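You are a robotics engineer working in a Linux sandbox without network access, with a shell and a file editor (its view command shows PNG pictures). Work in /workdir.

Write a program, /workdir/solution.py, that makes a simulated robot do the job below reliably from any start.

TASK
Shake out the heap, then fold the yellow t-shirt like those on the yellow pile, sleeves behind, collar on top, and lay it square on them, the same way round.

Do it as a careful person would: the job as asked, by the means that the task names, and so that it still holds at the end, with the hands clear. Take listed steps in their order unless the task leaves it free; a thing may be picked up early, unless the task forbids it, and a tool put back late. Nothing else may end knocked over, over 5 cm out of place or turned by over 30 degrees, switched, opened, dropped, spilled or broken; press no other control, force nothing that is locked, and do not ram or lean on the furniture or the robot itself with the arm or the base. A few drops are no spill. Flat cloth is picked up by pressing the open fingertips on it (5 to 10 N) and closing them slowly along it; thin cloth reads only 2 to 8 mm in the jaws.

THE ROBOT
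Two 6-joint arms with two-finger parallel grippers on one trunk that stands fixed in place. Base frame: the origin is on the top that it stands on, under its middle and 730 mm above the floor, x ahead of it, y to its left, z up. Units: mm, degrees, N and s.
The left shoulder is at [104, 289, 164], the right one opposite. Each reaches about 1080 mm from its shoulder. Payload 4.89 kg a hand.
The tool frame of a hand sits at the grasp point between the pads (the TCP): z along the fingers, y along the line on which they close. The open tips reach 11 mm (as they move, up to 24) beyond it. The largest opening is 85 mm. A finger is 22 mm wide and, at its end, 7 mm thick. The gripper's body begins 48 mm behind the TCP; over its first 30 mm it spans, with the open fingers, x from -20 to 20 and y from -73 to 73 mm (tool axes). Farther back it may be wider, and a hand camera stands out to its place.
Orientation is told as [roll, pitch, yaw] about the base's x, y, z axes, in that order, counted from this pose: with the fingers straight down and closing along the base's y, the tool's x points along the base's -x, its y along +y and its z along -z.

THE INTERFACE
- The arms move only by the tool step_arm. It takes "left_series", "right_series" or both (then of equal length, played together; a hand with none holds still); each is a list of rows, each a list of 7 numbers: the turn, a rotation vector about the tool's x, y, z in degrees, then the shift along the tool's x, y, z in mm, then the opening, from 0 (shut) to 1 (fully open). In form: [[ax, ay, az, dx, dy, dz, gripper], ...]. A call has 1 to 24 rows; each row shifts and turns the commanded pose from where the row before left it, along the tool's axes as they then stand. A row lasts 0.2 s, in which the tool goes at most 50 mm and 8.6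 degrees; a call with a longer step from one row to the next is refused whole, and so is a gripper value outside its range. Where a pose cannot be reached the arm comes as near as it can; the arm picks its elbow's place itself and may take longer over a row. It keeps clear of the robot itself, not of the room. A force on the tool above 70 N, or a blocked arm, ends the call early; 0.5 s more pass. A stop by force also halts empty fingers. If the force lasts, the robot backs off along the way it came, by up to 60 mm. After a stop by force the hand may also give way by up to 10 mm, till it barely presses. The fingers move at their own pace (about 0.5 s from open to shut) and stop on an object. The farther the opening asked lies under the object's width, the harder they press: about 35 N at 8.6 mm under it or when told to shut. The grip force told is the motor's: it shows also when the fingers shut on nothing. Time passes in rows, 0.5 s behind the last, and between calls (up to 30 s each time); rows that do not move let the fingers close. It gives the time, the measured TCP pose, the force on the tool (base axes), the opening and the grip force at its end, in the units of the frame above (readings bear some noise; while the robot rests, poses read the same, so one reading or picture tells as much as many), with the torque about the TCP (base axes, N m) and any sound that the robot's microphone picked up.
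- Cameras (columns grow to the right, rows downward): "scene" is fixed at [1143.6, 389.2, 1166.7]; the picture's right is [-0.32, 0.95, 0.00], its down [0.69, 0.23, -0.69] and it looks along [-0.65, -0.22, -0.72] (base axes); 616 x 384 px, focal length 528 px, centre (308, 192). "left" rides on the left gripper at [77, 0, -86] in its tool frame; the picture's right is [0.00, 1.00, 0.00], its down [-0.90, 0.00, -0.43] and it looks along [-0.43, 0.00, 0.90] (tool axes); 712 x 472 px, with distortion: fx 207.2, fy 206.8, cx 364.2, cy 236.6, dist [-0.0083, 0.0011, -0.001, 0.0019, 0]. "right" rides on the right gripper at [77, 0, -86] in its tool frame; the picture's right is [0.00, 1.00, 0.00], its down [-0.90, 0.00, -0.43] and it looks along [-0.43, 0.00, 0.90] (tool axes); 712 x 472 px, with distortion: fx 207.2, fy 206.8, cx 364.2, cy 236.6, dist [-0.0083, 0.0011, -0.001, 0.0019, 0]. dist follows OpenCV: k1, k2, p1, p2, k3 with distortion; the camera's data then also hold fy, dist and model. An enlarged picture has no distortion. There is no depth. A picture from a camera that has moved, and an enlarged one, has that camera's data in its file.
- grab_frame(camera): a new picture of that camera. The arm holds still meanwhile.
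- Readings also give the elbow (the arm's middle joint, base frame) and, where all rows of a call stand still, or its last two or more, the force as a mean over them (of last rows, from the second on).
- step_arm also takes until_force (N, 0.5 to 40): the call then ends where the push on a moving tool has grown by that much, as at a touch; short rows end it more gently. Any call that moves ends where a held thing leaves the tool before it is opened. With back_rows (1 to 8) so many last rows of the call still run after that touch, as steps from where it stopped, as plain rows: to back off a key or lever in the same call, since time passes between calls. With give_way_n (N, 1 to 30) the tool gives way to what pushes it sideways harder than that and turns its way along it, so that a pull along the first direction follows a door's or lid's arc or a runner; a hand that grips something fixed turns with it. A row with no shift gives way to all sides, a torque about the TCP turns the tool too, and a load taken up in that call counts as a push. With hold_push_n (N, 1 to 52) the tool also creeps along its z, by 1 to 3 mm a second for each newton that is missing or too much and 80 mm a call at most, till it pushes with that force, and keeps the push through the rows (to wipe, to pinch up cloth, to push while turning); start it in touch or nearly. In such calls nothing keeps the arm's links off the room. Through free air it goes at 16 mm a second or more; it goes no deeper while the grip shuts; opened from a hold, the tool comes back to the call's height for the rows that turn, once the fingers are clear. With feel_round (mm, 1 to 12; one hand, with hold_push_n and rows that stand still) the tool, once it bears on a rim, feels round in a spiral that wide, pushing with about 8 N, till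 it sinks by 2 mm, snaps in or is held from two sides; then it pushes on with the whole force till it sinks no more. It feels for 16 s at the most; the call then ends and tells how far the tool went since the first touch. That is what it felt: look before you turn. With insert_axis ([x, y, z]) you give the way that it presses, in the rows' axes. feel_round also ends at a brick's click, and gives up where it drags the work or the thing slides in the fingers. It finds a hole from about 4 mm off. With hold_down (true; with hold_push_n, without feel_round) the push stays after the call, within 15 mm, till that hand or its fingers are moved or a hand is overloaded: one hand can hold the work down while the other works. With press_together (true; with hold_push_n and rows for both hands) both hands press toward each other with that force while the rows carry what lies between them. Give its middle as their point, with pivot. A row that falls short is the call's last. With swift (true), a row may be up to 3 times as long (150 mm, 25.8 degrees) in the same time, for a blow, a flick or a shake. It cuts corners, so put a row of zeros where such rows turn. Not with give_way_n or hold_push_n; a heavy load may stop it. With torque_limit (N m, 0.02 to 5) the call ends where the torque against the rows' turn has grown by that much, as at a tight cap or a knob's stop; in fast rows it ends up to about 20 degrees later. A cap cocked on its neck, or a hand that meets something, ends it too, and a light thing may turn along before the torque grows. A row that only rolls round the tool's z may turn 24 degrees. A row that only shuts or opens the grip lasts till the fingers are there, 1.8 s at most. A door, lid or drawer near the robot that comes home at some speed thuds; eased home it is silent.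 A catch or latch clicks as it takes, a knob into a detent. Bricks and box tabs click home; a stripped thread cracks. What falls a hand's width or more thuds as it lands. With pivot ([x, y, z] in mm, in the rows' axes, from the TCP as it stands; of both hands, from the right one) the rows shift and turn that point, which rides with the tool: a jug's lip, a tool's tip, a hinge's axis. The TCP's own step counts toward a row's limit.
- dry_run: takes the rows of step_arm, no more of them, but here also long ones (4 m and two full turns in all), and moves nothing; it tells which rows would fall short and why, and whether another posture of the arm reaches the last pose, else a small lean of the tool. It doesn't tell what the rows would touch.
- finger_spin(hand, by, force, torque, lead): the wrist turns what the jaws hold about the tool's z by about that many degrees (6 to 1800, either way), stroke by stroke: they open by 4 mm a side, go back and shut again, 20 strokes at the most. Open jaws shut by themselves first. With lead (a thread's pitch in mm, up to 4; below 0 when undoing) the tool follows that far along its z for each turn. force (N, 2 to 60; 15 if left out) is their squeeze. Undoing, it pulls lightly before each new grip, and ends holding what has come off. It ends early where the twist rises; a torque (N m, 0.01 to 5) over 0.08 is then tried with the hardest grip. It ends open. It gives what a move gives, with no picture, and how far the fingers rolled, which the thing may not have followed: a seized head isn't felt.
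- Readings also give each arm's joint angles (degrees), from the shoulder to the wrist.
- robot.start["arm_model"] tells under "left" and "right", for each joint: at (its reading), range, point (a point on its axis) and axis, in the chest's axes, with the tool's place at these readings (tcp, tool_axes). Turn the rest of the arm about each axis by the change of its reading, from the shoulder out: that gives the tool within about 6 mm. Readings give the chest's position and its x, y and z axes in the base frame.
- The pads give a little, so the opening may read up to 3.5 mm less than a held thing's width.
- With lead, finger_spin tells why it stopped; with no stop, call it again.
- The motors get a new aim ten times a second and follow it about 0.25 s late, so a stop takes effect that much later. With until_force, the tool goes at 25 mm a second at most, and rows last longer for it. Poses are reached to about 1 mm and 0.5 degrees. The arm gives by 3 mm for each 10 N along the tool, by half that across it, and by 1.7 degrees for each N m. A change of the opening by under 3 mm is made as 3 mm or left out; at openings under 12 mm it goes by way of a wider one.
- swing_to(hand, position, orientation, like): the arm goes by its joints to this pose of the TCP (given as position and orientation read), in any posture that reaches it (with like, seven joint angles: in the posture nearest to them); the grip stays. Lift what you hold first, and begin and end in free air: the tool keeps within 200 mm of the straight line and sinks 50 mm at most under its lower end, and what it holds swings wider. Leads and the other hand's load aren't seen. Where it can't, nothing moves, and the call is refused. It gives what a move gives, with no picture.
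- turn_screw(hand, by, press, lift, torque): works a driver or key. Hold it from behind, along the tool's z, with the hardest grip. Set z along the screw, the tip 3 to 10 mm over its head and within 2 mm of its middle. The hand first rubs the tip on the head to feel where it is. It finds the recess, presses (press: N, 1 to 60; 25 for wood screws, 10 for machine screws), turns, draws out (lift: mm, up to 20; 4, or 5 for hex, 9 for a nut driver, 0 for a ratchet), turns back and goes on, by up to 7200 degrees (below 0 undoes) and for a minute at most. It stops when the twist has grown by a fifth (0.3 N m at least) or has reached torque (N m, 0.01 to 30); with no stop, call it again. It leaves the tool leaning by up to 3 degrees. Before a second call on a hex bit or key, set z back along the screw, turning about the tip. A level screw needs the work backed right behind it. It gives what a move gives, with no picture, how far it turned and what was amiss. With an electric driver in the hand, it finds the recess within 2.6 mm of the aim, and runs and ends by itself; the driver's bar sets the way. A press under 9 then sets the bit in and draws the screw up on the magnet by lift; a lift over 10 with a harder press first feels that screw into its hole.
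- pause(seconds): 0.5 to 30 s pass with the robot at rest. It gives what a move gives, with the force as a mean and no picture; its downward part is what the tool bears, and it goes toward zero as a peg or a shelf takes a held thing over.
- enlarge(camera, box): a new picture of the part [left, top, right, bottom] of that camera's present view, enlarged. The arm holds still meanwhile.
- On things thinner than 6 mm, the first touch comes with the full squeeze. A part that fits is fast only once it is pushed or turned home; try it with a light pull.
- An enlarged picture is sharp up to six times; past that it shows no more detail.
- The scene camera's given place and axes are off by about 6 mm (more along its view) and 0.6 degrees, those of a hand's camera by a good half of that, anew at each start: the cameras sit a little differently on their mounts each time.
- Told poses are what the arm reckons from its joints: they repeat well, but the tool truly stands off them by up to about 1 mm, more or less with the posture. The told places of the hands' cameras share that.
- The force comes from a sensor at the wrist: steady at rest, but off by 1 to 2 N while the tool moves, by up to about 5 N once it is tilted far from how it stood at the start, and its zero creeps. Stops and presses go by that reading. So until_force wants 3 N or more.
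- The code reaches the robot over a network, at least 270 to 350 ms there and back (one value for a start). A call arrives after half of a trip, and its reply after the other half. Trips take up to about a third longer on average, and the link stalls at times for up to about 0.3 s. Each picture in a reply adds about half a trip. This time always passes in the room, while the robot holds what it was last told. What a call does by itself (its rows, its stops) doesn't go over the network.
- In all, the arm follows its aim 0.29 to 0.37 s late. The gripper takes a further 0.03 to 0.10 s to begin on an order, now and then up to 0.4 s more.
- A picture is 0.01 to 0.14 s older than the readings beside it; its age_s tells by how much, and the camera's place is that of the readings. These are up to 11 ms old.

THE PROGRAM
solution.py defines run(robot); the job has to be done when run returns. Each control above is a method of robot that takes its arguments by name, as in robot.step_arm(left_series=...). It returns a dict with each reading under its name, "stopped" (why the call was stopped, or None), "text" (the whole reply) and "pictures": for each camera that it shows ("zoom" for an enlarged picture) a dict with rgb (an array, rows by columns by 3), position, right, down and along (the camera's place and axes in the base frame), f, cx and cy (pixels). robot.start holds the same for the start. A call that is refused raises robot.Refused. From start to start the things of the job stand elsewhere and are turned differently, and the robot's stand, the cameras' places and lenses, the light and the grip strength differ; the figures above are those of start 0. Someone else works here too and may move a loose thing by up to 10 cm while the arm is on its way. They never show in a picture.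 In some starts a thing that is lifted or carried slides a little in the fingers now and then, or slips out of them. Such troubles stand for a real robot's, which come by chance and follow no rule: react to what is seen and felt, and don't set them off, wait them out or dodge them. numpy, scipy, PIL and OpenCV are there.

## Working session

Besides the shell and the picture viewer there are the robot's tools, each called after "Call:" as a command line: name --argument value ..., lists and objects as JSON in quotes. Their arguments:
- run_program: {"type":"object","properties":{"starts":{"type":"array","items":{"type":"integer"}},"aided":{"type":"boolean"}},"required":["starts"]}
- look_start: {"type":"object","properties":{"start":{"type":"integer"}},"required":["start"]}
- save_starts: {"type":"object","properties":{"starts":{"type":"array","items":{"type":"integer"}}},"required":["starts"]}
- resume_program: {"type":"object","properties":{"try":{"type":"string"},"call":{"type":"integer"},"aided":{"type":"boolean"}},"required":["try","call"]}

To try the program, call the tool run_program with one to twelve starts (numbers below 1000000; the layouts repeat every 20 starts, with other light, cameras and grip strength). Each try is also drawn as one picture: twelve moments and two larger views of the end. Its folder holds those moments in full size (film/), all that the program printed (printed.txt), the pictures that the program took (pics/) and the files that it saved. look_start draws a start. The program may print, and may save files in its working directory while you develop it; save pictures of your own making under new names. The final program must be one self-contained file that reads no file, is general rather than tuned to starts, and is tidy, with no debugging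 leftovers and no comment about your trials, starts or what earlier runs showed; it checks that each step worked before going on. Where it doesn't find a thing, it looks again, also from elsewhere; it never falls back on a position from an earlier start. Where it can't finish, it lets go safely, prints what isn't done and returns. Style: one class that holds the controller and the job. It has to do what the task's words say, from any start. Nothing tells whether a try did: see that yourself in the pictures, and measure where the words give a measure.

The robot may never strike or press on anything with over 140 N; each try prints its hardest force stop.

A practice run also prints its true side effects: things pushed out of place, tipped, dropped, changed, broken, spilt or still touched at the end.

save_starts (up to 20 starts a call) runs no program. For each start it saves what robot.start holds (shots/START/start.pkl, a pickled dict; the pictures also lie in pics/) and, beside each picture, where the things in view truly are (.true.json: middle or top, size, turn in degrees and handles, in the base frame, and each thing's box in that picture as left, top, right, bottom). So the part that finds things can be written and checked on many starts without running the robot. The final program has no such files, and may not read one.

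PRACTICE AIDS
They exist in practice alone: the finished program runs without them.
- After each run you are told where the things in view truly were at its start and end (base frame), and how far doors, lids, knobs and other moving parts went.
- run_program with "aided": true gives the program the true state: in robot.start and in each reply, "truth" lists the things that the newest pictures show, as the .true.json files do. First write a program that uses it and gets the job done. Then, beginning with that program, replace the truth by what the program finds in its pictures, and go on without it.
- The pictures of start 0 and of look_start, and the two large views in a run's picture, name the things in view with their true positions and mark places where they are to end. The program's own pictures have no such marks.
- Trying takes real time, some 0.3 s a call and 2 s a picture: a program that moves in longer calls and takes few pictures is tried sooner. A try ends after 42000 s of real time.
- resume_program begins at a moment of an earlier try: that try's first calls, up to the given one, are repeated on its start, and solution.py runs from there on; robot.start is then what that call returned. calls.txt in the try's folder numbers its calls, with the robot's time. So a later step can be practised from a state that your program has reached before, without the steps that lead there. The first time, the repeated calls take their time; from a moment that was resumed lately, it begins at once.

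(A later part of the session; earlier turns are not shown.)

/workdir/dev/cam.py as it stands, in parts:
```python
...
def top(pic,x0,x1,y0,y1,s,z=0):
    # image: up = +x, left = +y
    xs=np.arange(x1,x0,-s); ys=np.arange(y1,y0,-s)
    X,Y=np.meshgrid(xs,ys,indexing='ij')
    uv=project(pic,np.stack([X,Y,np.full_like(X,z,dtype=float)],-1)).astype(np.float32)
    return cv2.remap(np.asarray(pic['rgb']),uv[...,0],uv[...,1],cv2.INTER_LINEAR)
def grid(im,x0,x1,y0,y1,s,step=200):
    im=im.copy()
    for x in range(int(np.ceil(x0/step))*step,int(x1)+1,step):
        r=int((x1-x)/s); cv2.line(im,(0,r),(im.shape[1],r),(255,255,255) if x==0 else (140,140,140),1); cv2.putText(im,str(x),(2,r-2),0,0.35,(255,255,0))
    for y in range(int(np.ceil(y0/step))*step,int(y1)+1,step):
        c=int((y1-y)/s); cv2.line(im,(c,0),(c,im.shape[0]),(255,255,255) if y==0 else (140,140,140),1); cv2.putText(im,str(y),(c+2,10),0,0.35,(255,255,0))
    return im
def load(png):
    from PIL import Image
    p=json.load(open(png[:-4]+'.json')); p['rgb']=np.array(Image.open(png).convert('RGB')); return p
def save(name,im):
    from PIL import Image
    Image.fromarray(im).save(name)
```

View /workdir/pics/top0.png

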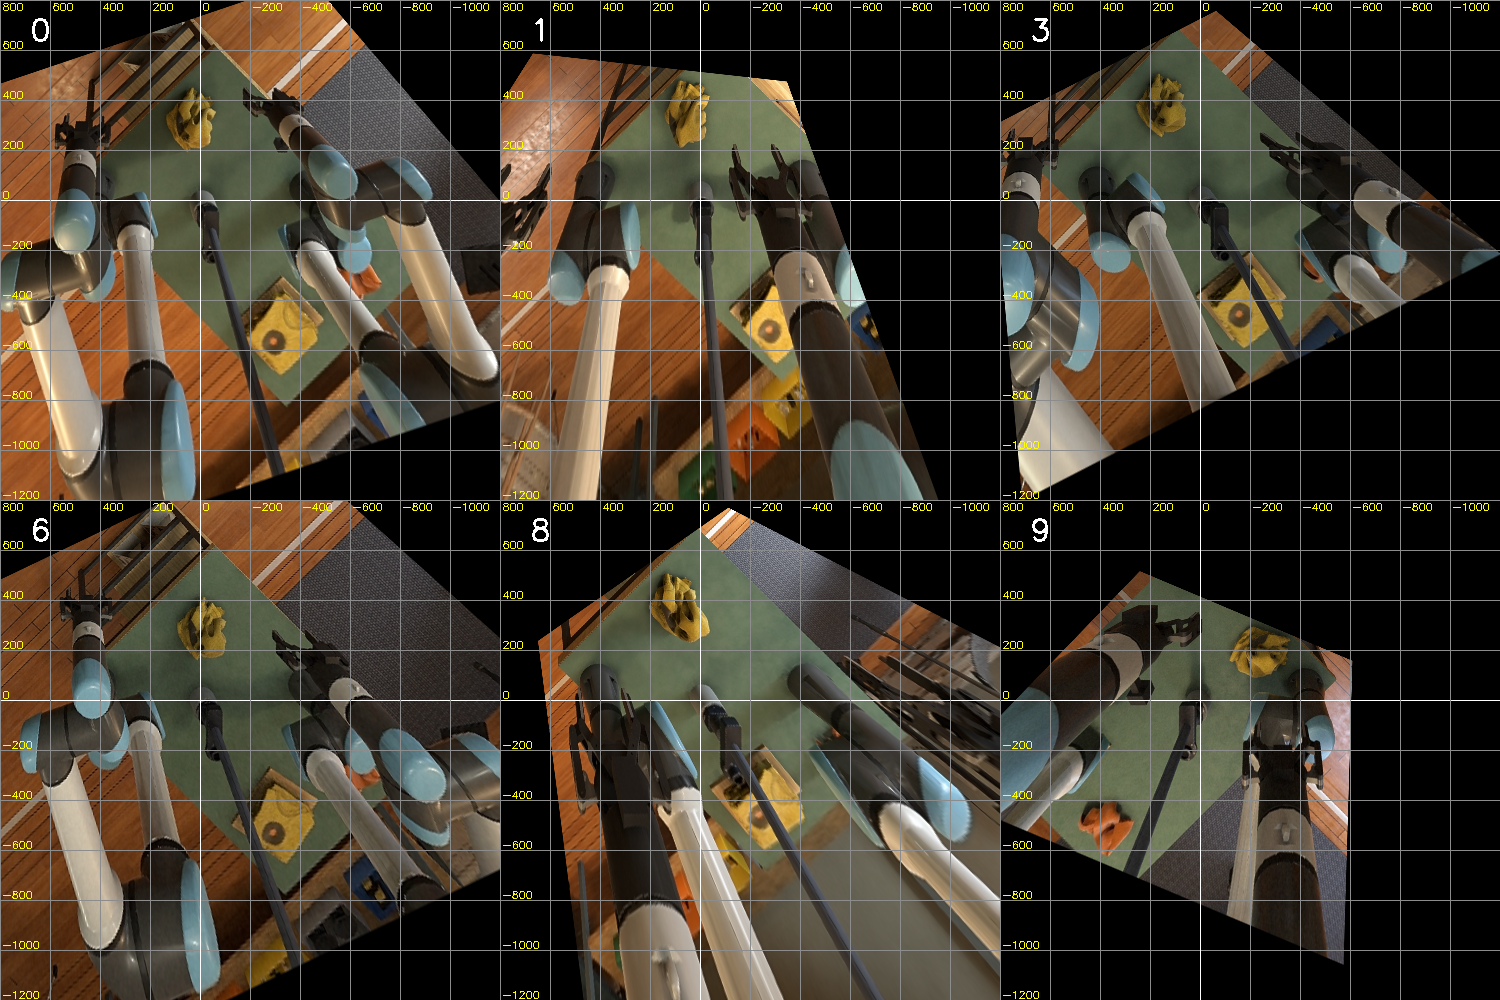

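View /workdir/pics/top1.png

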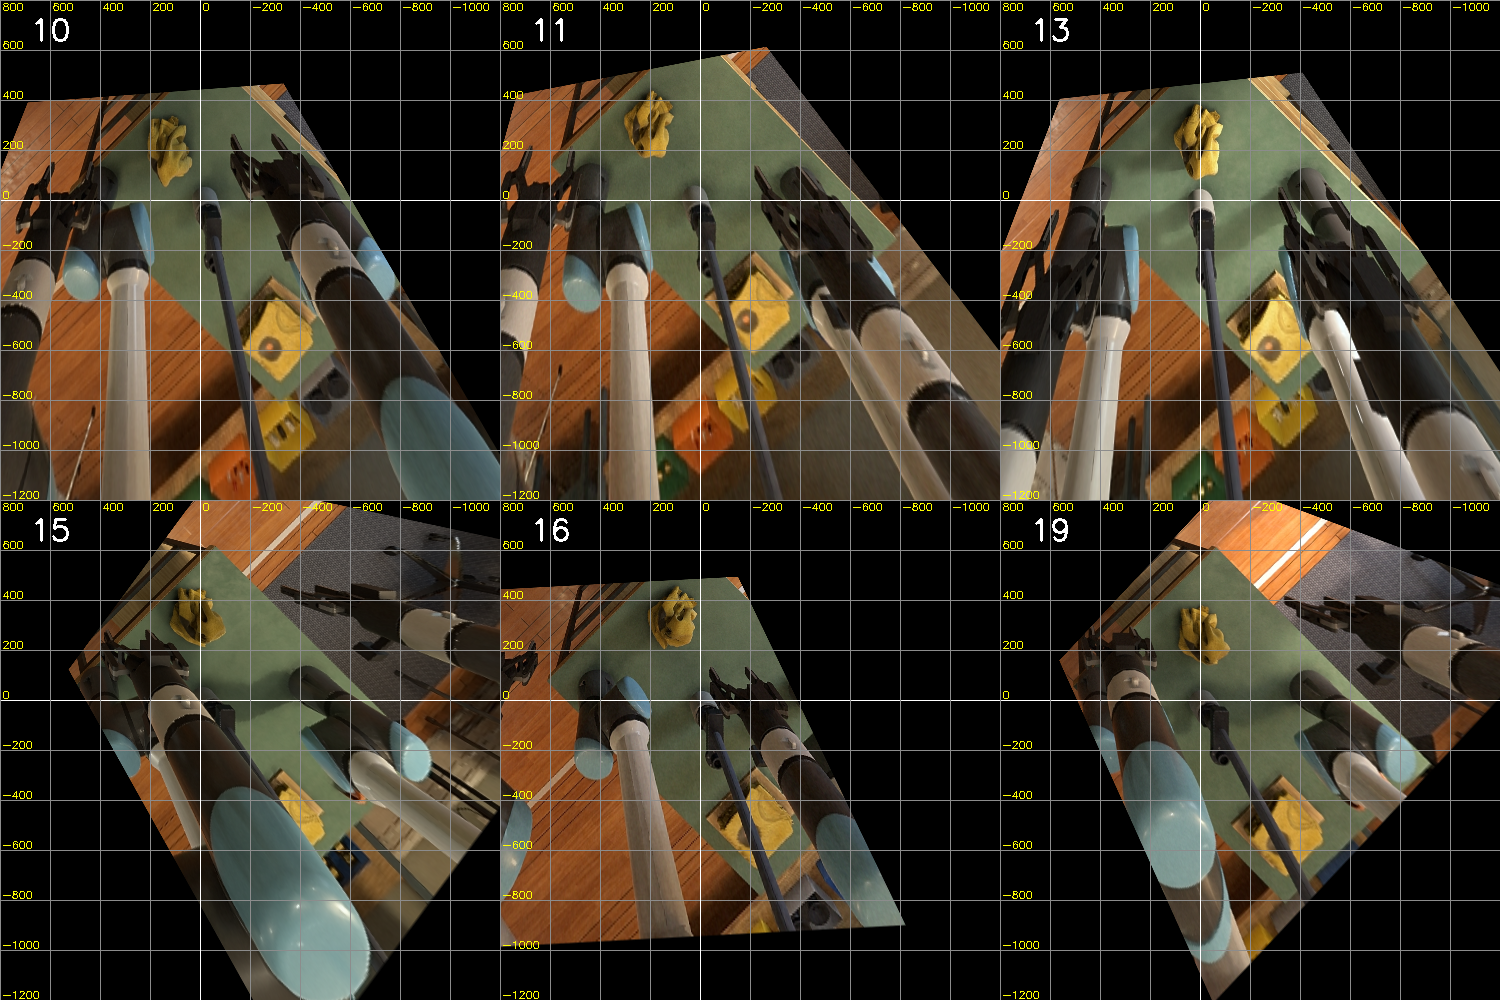

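```bash
cd /workdir; cat > dev/base.py <<'E'
import sys, time, pickle, numpy as np, cv2
from scipy.spatial.transform import Rotation as Rot, Slerp
R0=np.diag([-1.,1.,-1.])
def rpy(o): return Rot.from_euler('xyz',o,degrees=True).as_matrix()@R0
def to_rpy(R): return Rot.from_matrix(R@R0.T).as_euler('xyz',degrees=True)
def down(yaw,tilt=0,roll=0):
    # tilt>0: fingers point toward the yaw direction
    return Rot.from_euler('ZYX',[yaw,-tilt,roll],degrees=True).as_matrix()@R0
class Dev:
    def __init__(s,robot):
        s.r=robot; s.last=robot.start; s.t0=time.time()
        s.cmd={h:(np.array(s.last[h+'_position'],float),rpy(s.last[h+'_orientation'])) for h in('left','right')}
        s.grip={h:(1.0 if s.last[h+'_finger_gap']>80 else 0.0 if s.last[h+'_finger_force']>1 else s.last[h+'_finger_gap']/85) for h in('left','right')}
    def sync(s):
        for h in s.cmd: s.cmd[h]=(np.array(s.last[h+'_position'],float),rpy(s.last[h+'_orientation']))
    def log(s,tag=''):
        l=s.last
        print(f"[{time.time()-s.t0:.0f}s] t={l['t']} {tag} stop={l['stopped']}")
        for h in('left','right'):
            print('    ',h,l[h+'_position'],l[h+'_orientation'],'F',l[h+'_contact_force'],'gap',l[h+'_finger_gap'],l[h+'_finger_force'],l[h+'_joint angles'])
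    def play(s,paths,tag='',**kw):
        n=max(len(p) for p in paths.values())
        for i in range(0,n,24):
            ser={}
            for h,p in paths.items():
                p=list(p)+[p[-1]]*(n-len(p)); rows=[]
                P,R=s.cmd[h]
                for (p1,R1,g) in p[i:i+24]:
                    rows.append([*Rot.from_matrix(R.T@R1).as_rotvec(degrees=True),*(R.T@(p1-P)),g]); P,R=np.array(p1,float),R1
                    s.grip[h]=g
                s.cmd[h]=(P,R); ser[h+'_series']=[[float(x) for x in r] for r in rows]
            s.last=s.r.step_arm(**ser,**kw)
            if s.last['stopped']:
                s.sync(); break
        s.log(tag); return s.last
    def line(s,h,p,R=None,g=None,step=45,n=None,frm=None):
        P0,Ra=frm if frm is not None else s.cmd[h]; p=np.array(p,float); R=Ra if R is None else R; g=s.grip[h] if g is None else g
        rv=Rot.from_matrix(Ra.T@R).as_rotvec()
        n=n or max(1,int(np.ceil(max(np.linalg.norm(p-P0)/step,np.degrees(np.linalg.norm(rv))/8))))
        return [(P0+(p-P0)*k/n,Ra@Rot.from_rotvec(rv*k/n).as_matrix(),g) for k in range(1,n+1)]
    def go(s,tag='',step=45,kw={},**t):
        ps={h:s.line(h,*a,step=step) for h,a in t.items()}
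        n=max(len(p) for p in ps.values())
        return s.play({h:s.line(h,*a,n=n) for h,a in t.items()},tag,**kw)
    def pic(s,c):
        r=s.r.grab_frame(camera=c); 
        if 'truth' in r: print('   truth',c,r['truth'])
        return r['pictures'][c]
E
cat > solution.py <<'E'
import sys; sys.path.insert(0,'/workdir/dev')
from base import *
def run(robot):
    d=Dev(robot)
    print([m for m in dir(robot) if not m.startswith('_')])
    d.go('up',left=([450,450,450],down(0)),right=([380,-150,520],down(0,25)))
    print(d.last['text']); print(d.last.keys(), d.last['pictures'].keys())
    d.pic('right')
    # round the base
    path=[]
    for a in np.arange(40,166,7.0):
        rad=np.interp(a,[40,75,125,165],[420,260,260,500])
        path.append((np.array([60+rad*np.cos(np.radians(a)),-420+rad*np.sin(np.radians(a)),520]),down(a-40,0),1.0))
    d.play({'right':d.line('right',path[0][0],path[0][1])})
    d.play({'right':path[1:9]},'arc'); d.pic('right'); d.pic('scene')
    d.play({'right':path[9:]},'arc'); d.pic('right')
    d.go('pile',right=([-480,-300,200],down(135,-25))); d.pic('right'); d.pic('scene')
E
```

```text
(no output)
```

Call:
run_program --starts '[0]' --aided true

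```text
start 0: the program crashed; ended at 5 s after 4 calls; force stops 0; side effects: none; picture: runs/003_start0/film.png
truly, at the start (base frame, mm): yellow band t-shirt middle [338.0, 51.0, 35.0], its own corners (two of the hem, then the upper outer ends) [[266.0, 15.0, 2.0], [323.0, 68.0, 1.0], [402.0, -27.0, 1.0], [250.0, 84.0, 3.0]], the middle of its top edge [445.0, 51.0, 2.0], 17% lying open
truly, at the end (base frame, mm): yellow band t-shirt middle [338.0, 51.0, 35.0], its own corners (two of the hem, then the upper outer ends) [[266.0, 15.0, 2.0], [323.0, 68.0, 1.0], [402.0, -27.0, 1.0], [250.0, 84.0, 3.0]], the middle of its top edge [445.0, 51.0, 2.0], 17% lying open
[-24.3, -14.6, 0.0, 87.3, 72.8, 90.0, -24.3]
left_elbow: [-35.0, 370.0, 575.0]
right_position: [379.7, -149.9, 519.0]
right_orientation: [0.1, -24.9, 0.2]
right_contact_force: [-0.5, 0.0, 0.7]
right_moment: [0.0, -0.04, -0.03]
right_finger_gap: 85.3
right_finger_force: 0.0
right_joint angles: [28.3, -19.4, 0.0, 89.1, 92.1, 101.4, 25.8]
right_elbow: [-67.0, -480.8, 564.8]
left joints allow a turn about the tool's z of: [150.0, -200.0]
right joints allow a turn about the tool's z of: [140.0, -200.0]
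chest position: [-0.0, 0.1, 163.9]
chest axes: [[1.0, -0.0001, 0.0], [0.0001, 1.0, 0.0], [0.0, 0.0, 1.0]]
dict_keys(['stopped', 'text', 't', 'left_position', 'left_orientation', 'left_contact_force', 'left_moment', 'left_finger_gap', 'left_finger_force', 'left_joint angles', 'left_elbow', 'right_position', 'right_orientation', 'right_contact_force', 'right_moment', 'right_finger_gap', 'right_finger_force', 'right_joint angles', 'right_elbow', "left joints allow a turn about the tool's z of", "right joints allow a turn about the tool's z of", 'chest position', 'chest axes', 'truth', 'pictures']) dict_keys([])
   truth right [{'name': 'yellow band t-shirt', 'centre': [338.0, 51.0, 35.0], 'corners': [[364.0, -50.0, 6.0], [459.0, 47.0, 7.0], [330.0, 144.0, 10.0], [211.0, 56.0, 4.0]], 'top_z': 128.0, 'own_corners': [[266.0, 15.0, 2.0], [323.0, 68.0, 1.0], [402.0, -27.0, 1.0], [250.0, 84.0, 3.0]], 'lies_open': 0.17, 'neck': [445.0, 51.0, 2.0]}]
[10s] t=4.6  stop=None
     left [450.7, 449.5, 450.3] [0.0, 0.0, 0.0] F [0.3, 0.2, 0.0] gap 85.3 0.0 [-24.3, -14.5, 0.0, 87.1, 72.7, 90.0, -24.3]
     right [381.5, -149.8, 519.6] [-0.2, -0.1, 0.0] F [0.8, -0.2, -0.5] gap 85.3 0.1 [21.5, -7.0, 0.0, 70.4, 63.4, 90.2, 21.5]
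Traceback (most recent call last):
  File "solution.py", line 15, in run
    d.play({'right':path[1:9]},'arc'); d.pic('right'); d.pic('scene')
    ~~~~~~^^^^^^^^^^^^^^^^^^^^^^^^^^^
  File "/workdir/dev/base.py", line 32, in play
    s.last=s.r.step_arm(**ser,**kw)
           ~~~~~~~~~~~~^^^^^^^^^^^^
Refused: row 1 steps farther than a row can; nothing moved
```

```bash
cd /workdir; python3 - <<'E'
s=open('dev/base.py').read()
s=s.replace("""        n=max(len(p) for p in paths.values())
        for i in range(0,n,24):""","""        n=max(len(p) for p in paths.values())
        paths={h:list(p)+[p[-1]]*(n-len(p)) for h,p in paths.items()}
        lim=(148,25) if kw.get('swift') else (49,8.4)
        out={h:[] for h in paths}; cur=dict(s.cmd)
        for i in range(n):
            m=max(int(np.ceil(max(1e-6,np.linalg.norm(p[i][0]-cur[h][0])/lim[0],np.degrees(Rot.from_matrix(cur[h][1].T@p[i][1]).magnitude())/lim[1]))) for h,p in paths.items())
            for h,p in paths.items():
                out[h]+=s.line(h,*p[i],n=m,frm=cur[h]); cur[h]=(np.array(p[i][0],float),p[i][1])
        paths=out; n=max(len(p) for p in paths.values())
        for i in range(0,n,24):""")
open('dev/base.py','w').write(s)
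E
sed -i "/print(/d" solution.py
```

```text
(no output)
```

Call:
run_program --starts '[0]' --aided true

```text
start 0: the program ran to its end; ended at 17 s after 11 calls; force stops 0; side effects: none; picture: runs/004_start0/film.png
truly, at the start (base frame, mm): yellow band t-shirt middle [338.0, 51.0, 35.0], its own corners (two of the hem, then the upper outer ends) [[266.0, 15.0, 2.0], [323.0, 68.0, 1.0], [402.0, -27.0, 1.0], [250.0, 84.0, 3.0]], the middle of its top edge [445.0, 51.0, 2.0], 17% lying open
truly, at the end (base frame, mm): yellow band t-shirt middle [338.0, 51.0, 35.0], its own corners (two of the hem, then the upper outer ends) [[266.0, 15.0, 2.0], [323.0, 68.0, 1.0], [402.0, -27.0, 1.0], [250.0, 84.0, 3.0]], the middle of its top edge [445.0, 51.0, 2.0], 17% lying open; folded yellow band t-shirt middle [-454.0, -293.0, 40.0], turned -134.0 degrees; folded yellow band t-shirt middle [-462.0, -293.0, 19.0], turned -136.0 degrees; shirt board middle [-460.0, -297.0, 5.0], turned -135.0 degrees; orange cloth middle [-279.0, -589.0, 19.0], its own corners [[-370.0, -546.0, 1.0], [-351.0, -629.0, 1.0], [-235.0, -584.0, 23.0], [-295.0, -535.0, 1.0]], 22% lying open
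0, 51.0, 2.0]}]
[39s] t=15.9 pile stop=None
     left [450.5, 449.4, 450.0] [0.0, 0.0, 0.0] F [0.4, 0.0, 0.6] gap 85.3 0.2 [-24.3, -14.5, 0.0, 87.2, 72.7, 90.0, -24.3]
     right [-479.7, -300.4, 199.1] [-0.2, 24.9, 135.0] F [-0.2, -0.8, -0.5] gap 85.3 0.0 [150.6, 21.7, 0.0, 83.0, 80.5, 83.7, 14.2]
   truth right [{'name': 'yellow band t-shirt', 'centre': [338.0, 51.0, 35.0], 'corners': [[364.0, -50.0, 6.0], [459.0, 47.0, 7.0], [330.0, 144.0, 10.0], [211.0, 56.0, 4.0]], 'top_z': 128.0, 'own_corners': [[266.0, 15.0, 2.0], [323.0, 68.0, 1.0], [402.0, -27.0, 1.0], [250.0, 84.0, 3.0]], 'lies_open': 0.17, 'neck': [445.0, 51.0, 2.0]}, {'name': 'folded yellow band t-shirt', 'centre': [-454.0, -293.0, 40.0], 'size': [215.0, 244.0, 21.0], 'yaw': -134.0, 'tilt': 0, 'foot_top_z': [30.0, 50.0]}, {'name': 'folded yellow band t-shirt', 'centre': [-462.0, -293.0, 19.0], 'size': [215.0, 244.0, 21.0], 'yaw': -136.0, 'tilt': 0, 'foot_top_z': [9.0, 30.0]}, {'name': 'shirt board', 'centre': [-460.0, -297.0, 5.0], 'size': [230.0, 280.0, 9.0], 'yaw': -135.0, 'tilt': 0, 'foot_top_z': [0.0, 9.0]}, {'name': 'orange cloth', 'centre': [-279.0, -589.0, 19.0], 'corners': [[-196.0, -639.0, 8.0], [-179.0, -604.0, 1.0], [-370.0, -546.0, 1.0], [-351.0, -629.0, 1.0]], 'top_z': 60.0, 'own_corners': [[-370.0, -546.0, 1.0], [-351.0, -629.0, 1.0], [-235.0, -584.0, 23.0], [-295.0, -535.0, 1.0]], 'lies_open': 0.22}]
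   truth scene [{'name': 'yellow band t-shirt', 'centre': [338.0, 51.0, 35.0], 'corners': [[364.0, -50.0, 6.0], [459.0, 47.0, 7.0], [330.0, 144.0, 10.0], [211.0, 56.0, 4.0]], 'top_z': 128.0, 'own_corners': [[266.0, 15.0, 2.0], [323.0, 68.0, 1.0], [402.0, -27.0, 1.0], [250.0, 84.0, 3.0]], 'lies_open': 0.17, 'neck': [445.0, 51.0, 2.0]}, {'name': 'folded yellow band t-shirt', 'centre': [-454.0, -293.0, 40.0], 'size': [215.0, 244.0, 21.0], 'yaw': -134.0, 'tilt': 0, 'foot_top_z': [30.0, 50.0]}, {'name': 'folded yellow band t-shirt', 'centre': [-462.0, -293.0, 19.0], 'size': [215.0, 244.0, 21.0], 'yaw': -136.0, 'tilt': 0, 'foot_top_z': [9.0, 30.0]}, {'name': 'shirt board', 'centre': [-460.0, -297.0, 5.0], 'size': [230.0, 280.0, 9.0], 'yaw': -135.0, 'tilt': 0, 'foot_top_z': [0.0, 9.0]}, {'name': 'orange cloth', 'centre': [-279.0, -589.0, 19.0], 'corners': [[-196.0, -639.0, 8.0], [-179.0, -604.0, 1.0], [-370.0, -546.0, 1.0], [-351.0, -629.0, 1.0]], 'top_z': 60.0, 'own_corners': [[-370.0, -546.0, 1.0], [-351.0, -629.0, 1.0], [-235.0, -584.0, 23.0], [-295.0, -535.0, 1.0]], 'lies_open': 0.22}]
```

```bash
cd /workdir; ls -R runs/004_start0; cat runs/004_start0/calls.txt | cut -c1-200; grep -v truth runs/004_start0/printed.txt
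```

```text
runs/004_start0:
calls.txt
film
film.png
pics
printed.txt
solution.py

runs/004_start0/film:
00_0s.png
01_0s.png
02_8s.png
03_8s.png
04_9s.png
05_9s.png
06_16s.png
07_16s.png
08_17s.png
09_17s.png
10_17s.png
11_17s.png

runs/004_start0/pics:
000_left.json
000_left.png
000_right.json
000_right.png
000_scene.json
000_scene.png
002_right.json
002_right.png
006_right.json
006_right.png
007_scene.json
007_scene.png
009_right.json
009_right.png
012_right.json
012_right.png
013_scene.json
013_scene.png
1 2.4 s step_arm
2 2.7 s grab_frame
3 4.6 s step_arm
4 8.0 s step_arm
5 8.3 s grab_frame
6 8.8 s grab_frame
7 12.8 s step_arm
8 13.2 s grab_frame
9 15.9 s step_arm
10 16.3 s grab_frame
11 16.8 s grab_frame
[5s] t=2.4 up stop=None
     left [450.4, 449.5, 450.0] [0.0, -0.1, 0.0] F [0.4, -0.2, 0.1] gap 85.3 0.0 [-24.4, -14.5, 0.0, 87.3, 72.8, 90.0, -24.3]
     right [379.1, -149.9, 519.1] [0.0, -25.1, 0.3] F [-0.3, -0.3, 0.7] gap 85.3 0.0 [28.4, -19.4, 0.0, 89.2, 92.2, 101.6, 25.9]
[12s] t=4.6  stop=None
     left [450.5, 449.5, 450.0] [0.0, 0.0, 0.0] F [0.4, -0.1, 0.3] gap 85.3 0.0 [-24.3, -14.5, 0.0, 87.2, 72.7, 90.0, -24.3]
     right [381.6, -149.7, 519.9] [0.1, -0.1, -0.1] F [0.5, -0.4, -0.6] gap 85.3 0.1 [21.4, -7.1, 0.0, 70.4, 63.5, 89.9, 21.5]
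[19s] t=8.0 arc stop=None
     left [450.4, 449.5, 450.0] [0.0, 0.0, 0.0] F [0.5, 0.1, 0.3] gap 85.3 0.0 [-24.3, -14.5, 0.0, 87.2, 72.7, 90.0, -24.3]
     right [32.0, -161.9, 518.9] [-0.1, -0.2, 56.2] F [0.5, -0.4, 0.5] gap 85.3 0.1 [65.2, -28.2, 0.0, 83.7, 55.7, 90.1, 9.0]
[31s] t=12.8 arc stop=None
     left [450.4, 449.4, 450.0] [0.0, 0.0, 0.0] F [0.4, 0.0, 0.2] gap 85.3 0.1 [-24.3, -14.5, 0.0, 87.2, 72.7, 90.0, -24.3]
     right [-373.7, -254.4, 519.5] [0.1, 0.0, 118.9] F [-0.1, 0.2, 0.9] gap 85.3 0.0 [142.3, -1.0, 0.0, 64.9, 63.9, 89.9, 23.3]
[39s] t=15.9 pile stop=None
     left [450.5, 449.4, 450.0] [0.0, 0.0, 0.0] F [0.4, 0.0, 0.6] gap 85.3 0.2 [-24.3, -14.5, 0.0, 87.2, 72.7, 90.0, -24.3]
     right [-479.7, -300.4, 199.1] [-0.2, 24.9, 135.0] F [-0.2, -0.8, -0.5] gap 85.3 0.0 [150.6, 21.7, 0.0, 83.0, 80.5, 83.7, 14.2]
```

View /workdir/runs/004_start0/film.png

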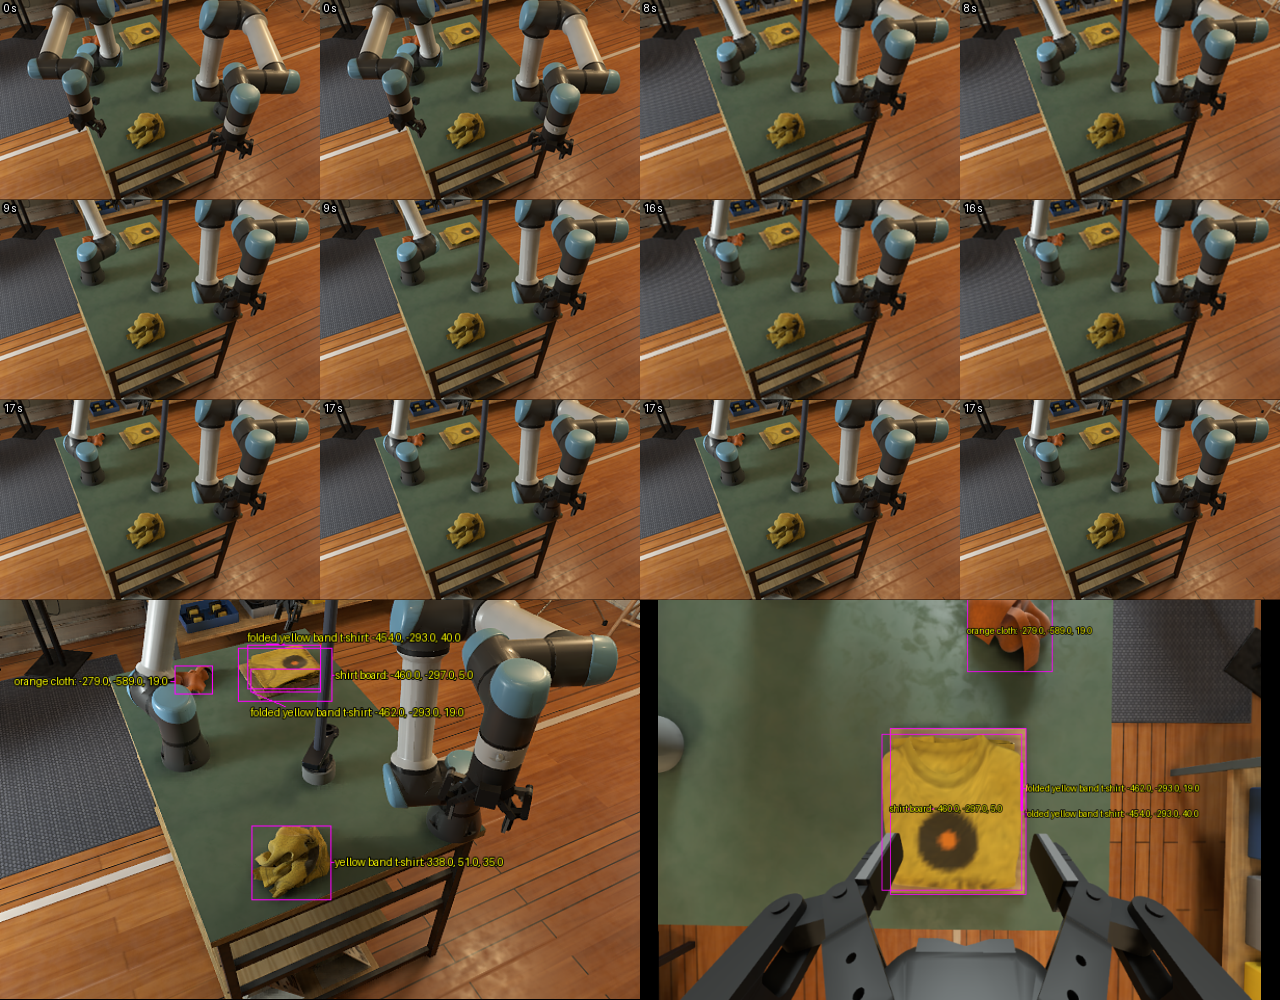

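```bash
cd /workdir; python3 -c "
import sys; sys.path.insert(0,'dev')
from cam import *
P=[load(f'runs/004_start0/pics/{n}.png') for n in ['002_right','006_right','009_right','012_right']]
save('pics/a.png',np.vstack([np.hstack([P[0]['rgb'],P[1]['rgb']]),np.hstack([P[2]['rgb'],P[3]['rgb']])]))
b=(-1000,800,-1000,800,2.5)
save('pics/b.png',np.hstack([grid(top(P[0],*b),*b),grid(top(P[1],*b),*b)]))
"
```

```text
(no output)
```

View /workdir/pics/a.png

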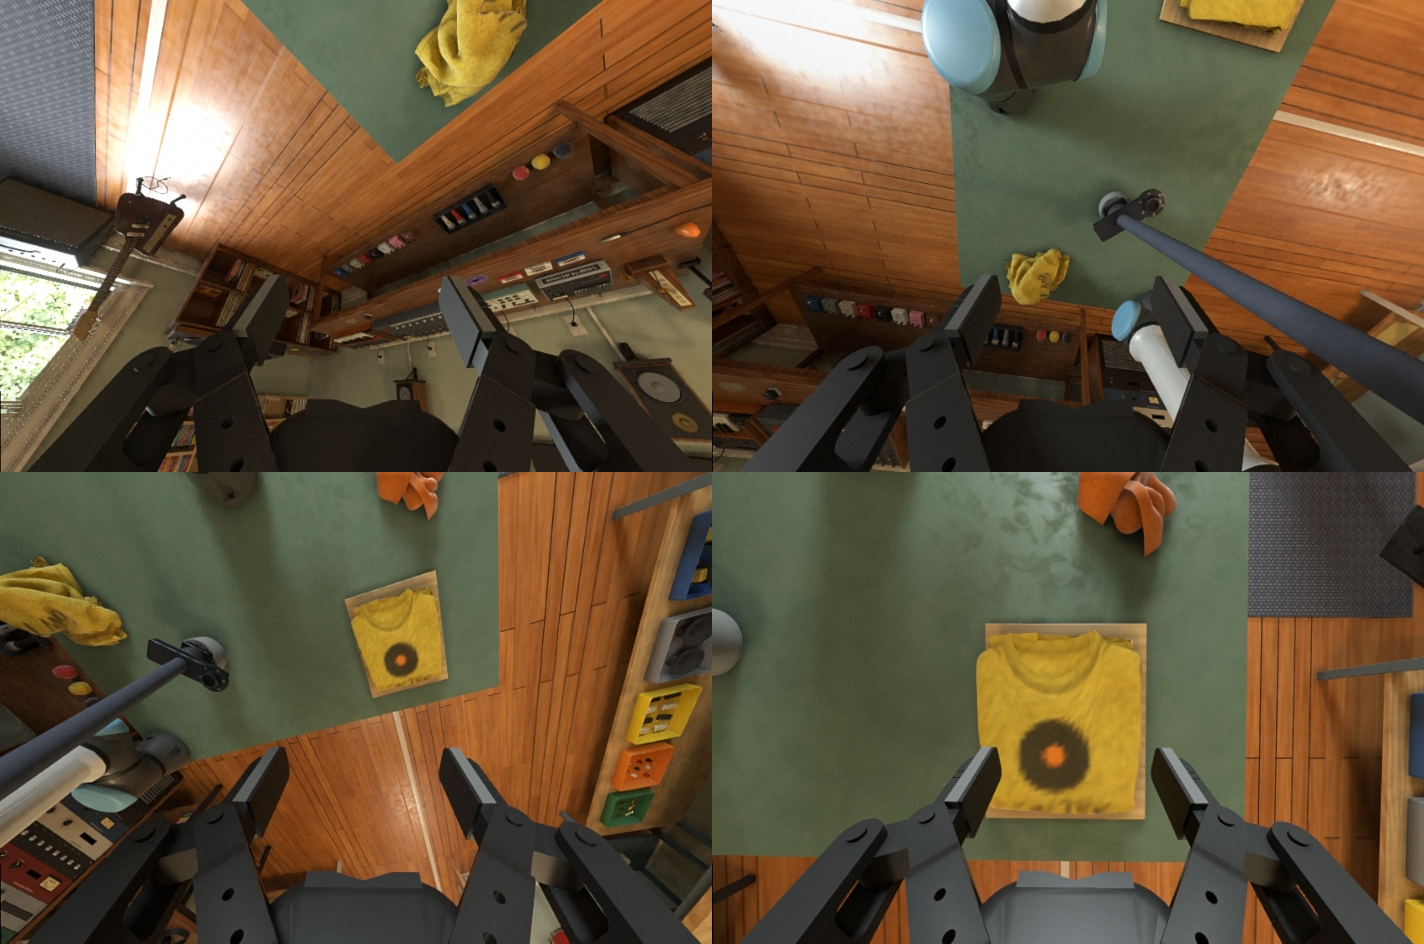

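View /workdir/pics/b.png

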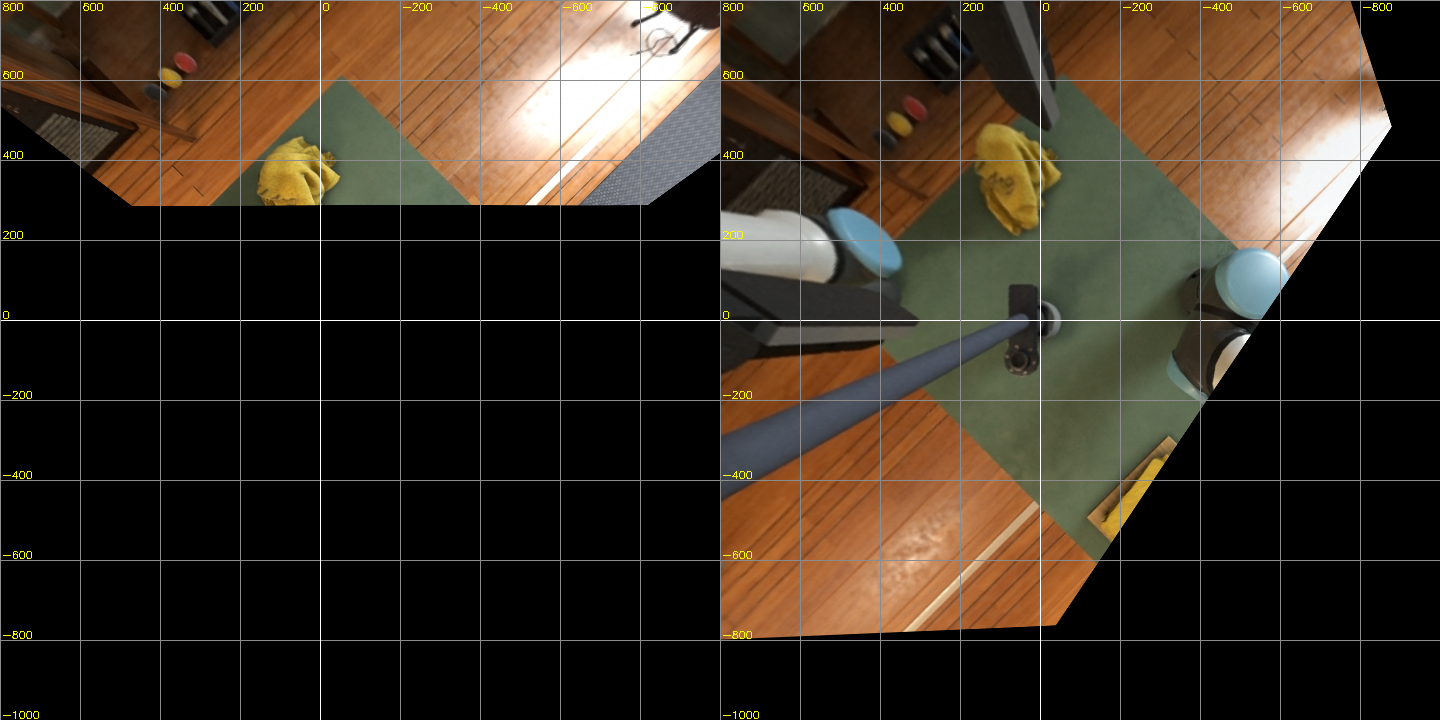

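```bash
cd /workdir; python3 - <<'E'
s=open('dev/base.py').read()
s=s.replace("""        if 'truth' in r: print('   truth',c,r['truth'])""","""        for t in r.get('truth',[]):
            if t['name']=='yellow band t-shirt': s.truth=t; print('   truth',c,{k:t[k] for k in t if k in('own_corners','neck','lies_open','top_z')})""")
open('dev/base.py','w').write(s)
E
cat > solution.py <<'E'
import sys; sys.path.insert(0,'/workdir/dev')
from base import *
def run(robot):
    d=Dev(robot)
    d.go('up',left=([450,500,350],down(0)),right=([400,51,220],down(45,-25))); d.pic('right')
    d.go('over',right=([445,51,120],down(45)))
    d.go('down',right=([435,51,35],down(45)))
    d.go('touch',right=([435,51,5],down(45)),step=10,kw=dict(until_force=6)); d.pic('right')
    d.play({'right':[(*d.cmd['right'],g) for g in np.linspace(0.9,0,8)]},'close',hold_push_n=7); d.sync()
    d.pic('right')
    d.go('lift',right=([400,0,400],down(45)),step=40)
    d.pic('scene')
    d.go('lift',right=([400,-50,720],down(45)),left=([350,420,380],down(-80,50)),step=40)
    robot.pause(seconds=1.5)
    d.pic('scene'); d.pic('left'); d.pic('right')
E
```

```text
(no output)
```

Call:
run_program --starts '[0]' --aided true

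```text
start 0: the program ran to its end; ended at 33 s after 15 calls; force stops 0; side effects: wj tee is still touched; picture: runs/005_start0/film.png
truly, at the start (base frame, mm): yellow band t-shirt middle [338.0, 51.0, 35.0], its own corners (two of the hem, then the upper outer ends) [[266.0, 15.0, 2.0], [323.0, 68.0, 1.0], [402.0, -27.0, 1.0], [250.0, 84.0, 3.0]], the middle of its top edge [445.0, 51.0, 2.0], 17% lying open
truly, at the end (base frame, mm): yellow band t-shirt middle [374.0, -47.0, 439.0], its own corners (two of the hem, then the upper outer ends) [[361.0, 5.0, 194.0], [371.0, -47.0, 225.0], [385.0, -113.0, 445.0], [414.0, -108.0, 391.0]], the middle of its top edge [399.0, -40.0, 608.0], 9% lying open
, 51.4, 34.4] [-0.1, 0.1, 44.9] F [0.2, -0.5, 0.7] gap 85.3 1.0 [38.6, 27.7, 0.0, 104.5, 132.2, 90.1, -6.3]
[46s] t=8.0 touch stop=stopped in row 3 (right hand): the force on the tool changed by as much as was asked; the commanded pose now lies on the row's line, as far along as the tool got
     left [449.9, 499.9, 350.3] [0.0, 0.0, 0.0] F [-0.1, -0.1, 0.7] gap 85.3 0.0 [-31.3, -15.9, 0.0, 103.1, 87.1, 90.0, -31.2]
     right [435.8, 50.9, 20.3] [0.2, 0.1, 44.9] F [0.7, -0.2, 3.1] gap 85.5 1.0 [38.5, 29.1, 0.0, 105.1, 134.1, 89.8, -6.4]
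   truth right {'top_z': 119.0, 'own_corners': [[266.0, 15.0, 2.0], [324.0, 68.0, 1.0], [401.0, -28.0, 1.0], [250.0, 84.0, 3.0]], 'lies_open': 0.17, 'neck': [447.0, 42.0, 2.0]}
[303s] t=22.3 close stop=None
     left [449.9, 499.9, 350.3] [0.0, 0.0, 0.0] F [-0.1, -0.4, 0.6] gap 85.3 0.2 [-31.3, -15.9, 0.0, 103.1, 87.1, 90.0, -31.2]
     right [436.1, 51.4, 33.7] [0.1, 0.0, 44.9] F [-0.2, 0.4, 8.4] gap 8.8 22.6 [38.5, 27.8, 0.0, 104.6, 132.4, 89.9, -6.4]
   truth right {'top_z': 114.0, 'own_corners': [[267.0, 19.0, 3.0], [339.0, 59.0, 1.0], [398.0, -51.0, 1.0], [270.0, 94.0, 3.0]], 'lies_open': 0.17, 'neck': [438.0, 48.0, 2.0]}
[382s] t=25.7 lift stop=None
     left [449.9, 499.8, 350.3] [0.0, 0.0, 0.0] F [-0.1, -0.5, 0.5] gap 85.3 0.1 [-31.2, -15.9, 0.0, 103.1, 87.1, 90.0, -31.2]
     right [398.7, -0.5, 397.5] [0.0, 0.0, 44.9] F [0.3, -0.7, -1.4] gap 7.6 18.7 [36.7, 4.6, 0.0, 77.8, 82.4, 90.0, -8.2]
   truth scene {'top_z': 398.0, 'own_corners': [[295.0, 56.0, 2.0], [387.0, 4.0, 2.0], [395.0, -71.0, 203.0], [426.0, -64.0, 150.0]], 'lies_open': 0.1, 'neck': [400.0, -3.0, 365.0]}
[445s] t=29.3 lift stop=None
     left [367.0, 433.4, 375.3] [-6.3, -42.5, -62.9] F [0.3, 0.8, 3.2] gap 85.3 0.2 [-59.4, -27.3, 0.0, 108.0, 49.0, 59.4, -133.6]
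     right [398.0, -37.8, 640.0] [-0.1, -0.4, 44.9] F [-0.1, -0.1, -0.7] gap 7.6 18.9 [33.3, 28.0, 0.0, 1.1, 29.5, 90.0, -11.7]
   truth scene {'top_z': 641.0, 'own_corners': [[361.0, 5.0, 194.0], [371.0, -47.0, 225.0], [385.0, -113.0, 445.0], [414.0, -108.0, 391.0]], 'lies_open': 0.09, 'neck': [399.0, -40.0, 608.0]}
   truth left {'top_z': 641.0, 'own_corners': [[361.0, 5.0, 194.0], [371.0, -47.0, 225.0], [385.0, -113.0, 445.0], [414.0, -108.0, 391.0]], 'lies_open': 0.09, 'neck': [399.0, -40.0, 608.0]}
   truth right {'top_z': 641.0, 'own_corners': [[361.0, 5.0, 194.0], [371.0, -47.0, 225.0], [385.0, -113.0, 445.0], [414.0, -108.0, 391.0]], 'lies_open': 0.09, 'neck': [399.0, -40.0, 608.0]}
```

```bash
cd /workdir; cat > dev/mont.py <<'E'
import sys,glob,os; sys.path.insert(0,'/workdir/dev')
from cam import *
from PIL import Image, ImageDraw
# usage: mont.py run [patterns...] ; writes pics/a.png
def rundir(a):
    if a=='last': return sorted(glob.glob('/workdir/runs/*'))[-1]
    return sorted(glob.glob(f'/workdir/runs/{a}*'))[-1]
if __name__=='__main__':
    d=rundir(sys.argv[1]); fs=sorted(glob.glob(d+'/pics/*.png'))
    fs=[f for f in fs if not os.path.basename(f).startswith('000')]
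    if len(sys.argv)>2 and sys.argv[2]!='all': fs=eval('fs['+sys.argv[2]+']') if ':' in sys.argv[2] else [fs[int(i)] for i in sys.argv[2].split(',')]
    cols=int(sys.argv[3]) if len(sys.argv)>3 else 3
    w=1500//cols; h=w*472//712
    im=Image.new('RGB',(w*cols,h*((len(fs)+cols-1)//cols)))
    for i,f in enumerate(fs):
        a=Image.open(f).convert('RGB'); a.thumbnail((w,h)) if a.width>w or a.height>h else None
        ImageDraw.Draw(a).text((3,3),os.path.basename(f)[:-4],fill=(255,255,255)); im.paste(a,((i%cols)*w,(i//cols)*h))
    im.save('/workdir/pics/a.png'); print(d,len(fs))
E
python3 dev/mont.py last all 3; cat $(ls -d runs/* | tail -1)/printed.txt
```

```text
/workdir/runs/005_start0 7
[3s] t=2.4 up stop=None
     left [449.7, 500.0, 350.3] [0.0, 0.0, 0.0] F [0.4, -0.4, 0.5] gap 85.3 0.0 [-31.3, -16.0, 0.0, 103.1, 87.1, 90.0, -31.3]
     right [400.0, 51.6, 219.0] [0.0, 24.8, 44.9] F [1.1, 1.2, 0.0] gap 85.3 0.0 [41.5, 26.7, 0.0, 72.6, 74.5, 91.4, -3.1]
   truth right {'top_z': 128.0, 'own_corners': [[266.0, 15.0, 2.0], [323.0, 68.0, 1.0], [402.0, -27.0, 1.0], [250.0, 84.0, 3.0]], 'lies_open': 0.17, 'neck': [445.0, 51.0, 2.0]}
[8s] t=4.6 over stop=None
     left [449.9, 499.8, 350.3] [0.0, 0.0, 0.0] F [0.1, -0.4, 0.7] gap 85.3 0.0 [-31.3, -15.9, 0.0, 103.1, 87.1, 90.0, -31.2]
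     right [445.4, 50.6, 119.6] [0.0, 0.2, 44.9] F [0.7, -0.2, -0.3] gap 85.3 0.0 [38.0, 21.5, 0.0, 98.8, 120.1, 90.1, -6.9]
[18s] t=6.1 down stop=None
     left [449.9, 499.9, 350.3] [0.0, 0.0, 0.0] F [0.1, -0.1, 0.7] gap 85.3 0.2 [-31.3, -16.0, 0.0, 103.1, 87.1, 90.0, -31.2]
     right [435.8, 51.4, 34.4] [-0.1, 0.1, 44.9] F [0.2, -0.5, 0.7] gap 85.3 1.0 [38.6, 27.7, 0.0, 104.5, 132.2, 90.1, -6.3]
[46s] t=8.0 touch stop=stopped in row 3 (right hand): the force on the tool changed by as much as was asked; the commanded pose now lies on the row's line, as far along as the tool got
     left [449.9, 499.9, 350.3] [0.0, 0.0, 0.0] F [-0.1, -0.1, 0.7] gap 85.3 0.0 [-31.3, -15.9, 0.0, 103.1, 87.1, 90.0, -31.2]
     right [435.8, 50.9, 20.3] [0.2, 0.1, 44.9] F [0.7, -0.2, 3.1] gap 85.5 1.0 [38.5, 29.1, 0.0, 105.1, 134.1, 89.8, -6.4]
   truth right {'top_z': 119.0, 'own_corners': [[266.0, 15.0, 2.0], [324.0, 68.0, 1.0], [401.0, -28.0, 1.0], [250.0, 84.0, 3.0]], 'lies_open': 0.17, 'neck': [447.0, 42.0, 2.0]}
[303s] t=22.3 close stop=None
     left [449.9, 499.9, 350.3] [0.0, 0.0, 0.0] F [-0.1, -0.4, 0.6] gap 85.3 0.2 [-31.3, -15.9, 0.0, 103.1, 87.1, 90.0, -31.2]
     right [436.1, 51.4, 33.7] [0.1, 0.0, 44.9] F [-0.2, 0.4, 8.4] gap 8.8 22.6 [38.5, 27.8, 0.0, 104.6, 132.4, 89.9, -6.4]
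   truth right {'top_z': 114.0, 'own_corners': [[267.0, 19.0, 3.0], [339.0, 59.0, 1.0], [398.0, -51.0, 1.0], [270.0, 94.0, 3.0]], 'lies_open': 0.17, 'neck': [438.0, 48.0, 2.0]}
[382s] t=25.7 lift stop=None
     left [449.9, 499.8, 350.3] [0.0, 0.0, 0.0] F [-0.1, -0.5, 0.5] gap 85.3 0.1 [-31.2, -15.9, 0.0, 103.1, 87.1, 90.0, -31.2]
     right [398.7, -0.5, 397.5] [0.0, 0.0, 44.9] F [0.3, -0.7, -1.4] gap 7.6 18.7 [36.7, 4.6, 0.0, 77.8, 82.4, 90.0, -8.2]
   truth scene {'top_z': 398.0, 'own_corners': [[295.0, 56.0, 2.0], [387.0, 4.0, 2.0], [395.0, -71.0, 203.0], [426.0, -64.0, 150.0]], 'lies_open': 0.1, 'neck': [400.0, -3.0, 365.0]}
[445s] t=29.3 lift stop=None
     left [367.0, 433.4, 375.3] [-6.3, -42.5, -62.9] F [0.3, 0.8, 3.2] gap 85.3 0.2 [-59.4, -27.3, 0.0, 108.0, 49.0, 59.4, -133.6]
     right [398.0, -37.8, 640.0] [-0.1, -0.4, 44.9] F [-0.1, -0.1, -0.7] gap 7.6 18.9 [33.3, 28.0, 0.0, 1.1, 29.5, 90.0, -11.7]
   truth scene {'top_z': 641.0, 'own_corners': [[361.0, 5.0, 194.0], [371.0, -47.0, 225.0], [385.0, -113.0, 445.0], [414.0, -108.0, 391.0]], 'lies_open': 0.09, 'neck': [399.0, -40.0, 608.0]}
   truth left {'top_z': 641.0, 'own_corners': [[361.0, 5.0, 194.0], [371.0, -47.0, 225.0], [385.0, -113.0, 445.0], [414.0, -108.0, 391.0]], 'lies_open': 0.09, 'neck': [399.0, -40.0, 608.0]}
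   truth right {'top_z': 641.0, 'own_corners': [[361.0, 5.0, 194.0], [371.0, -47.0, 225.0], [385.0, -113.0, 445.0], [414.0, -108.0, 391.0]], 'lies_open': 0.09, 'neck': [399.0, -40.0, 608.0]}
```

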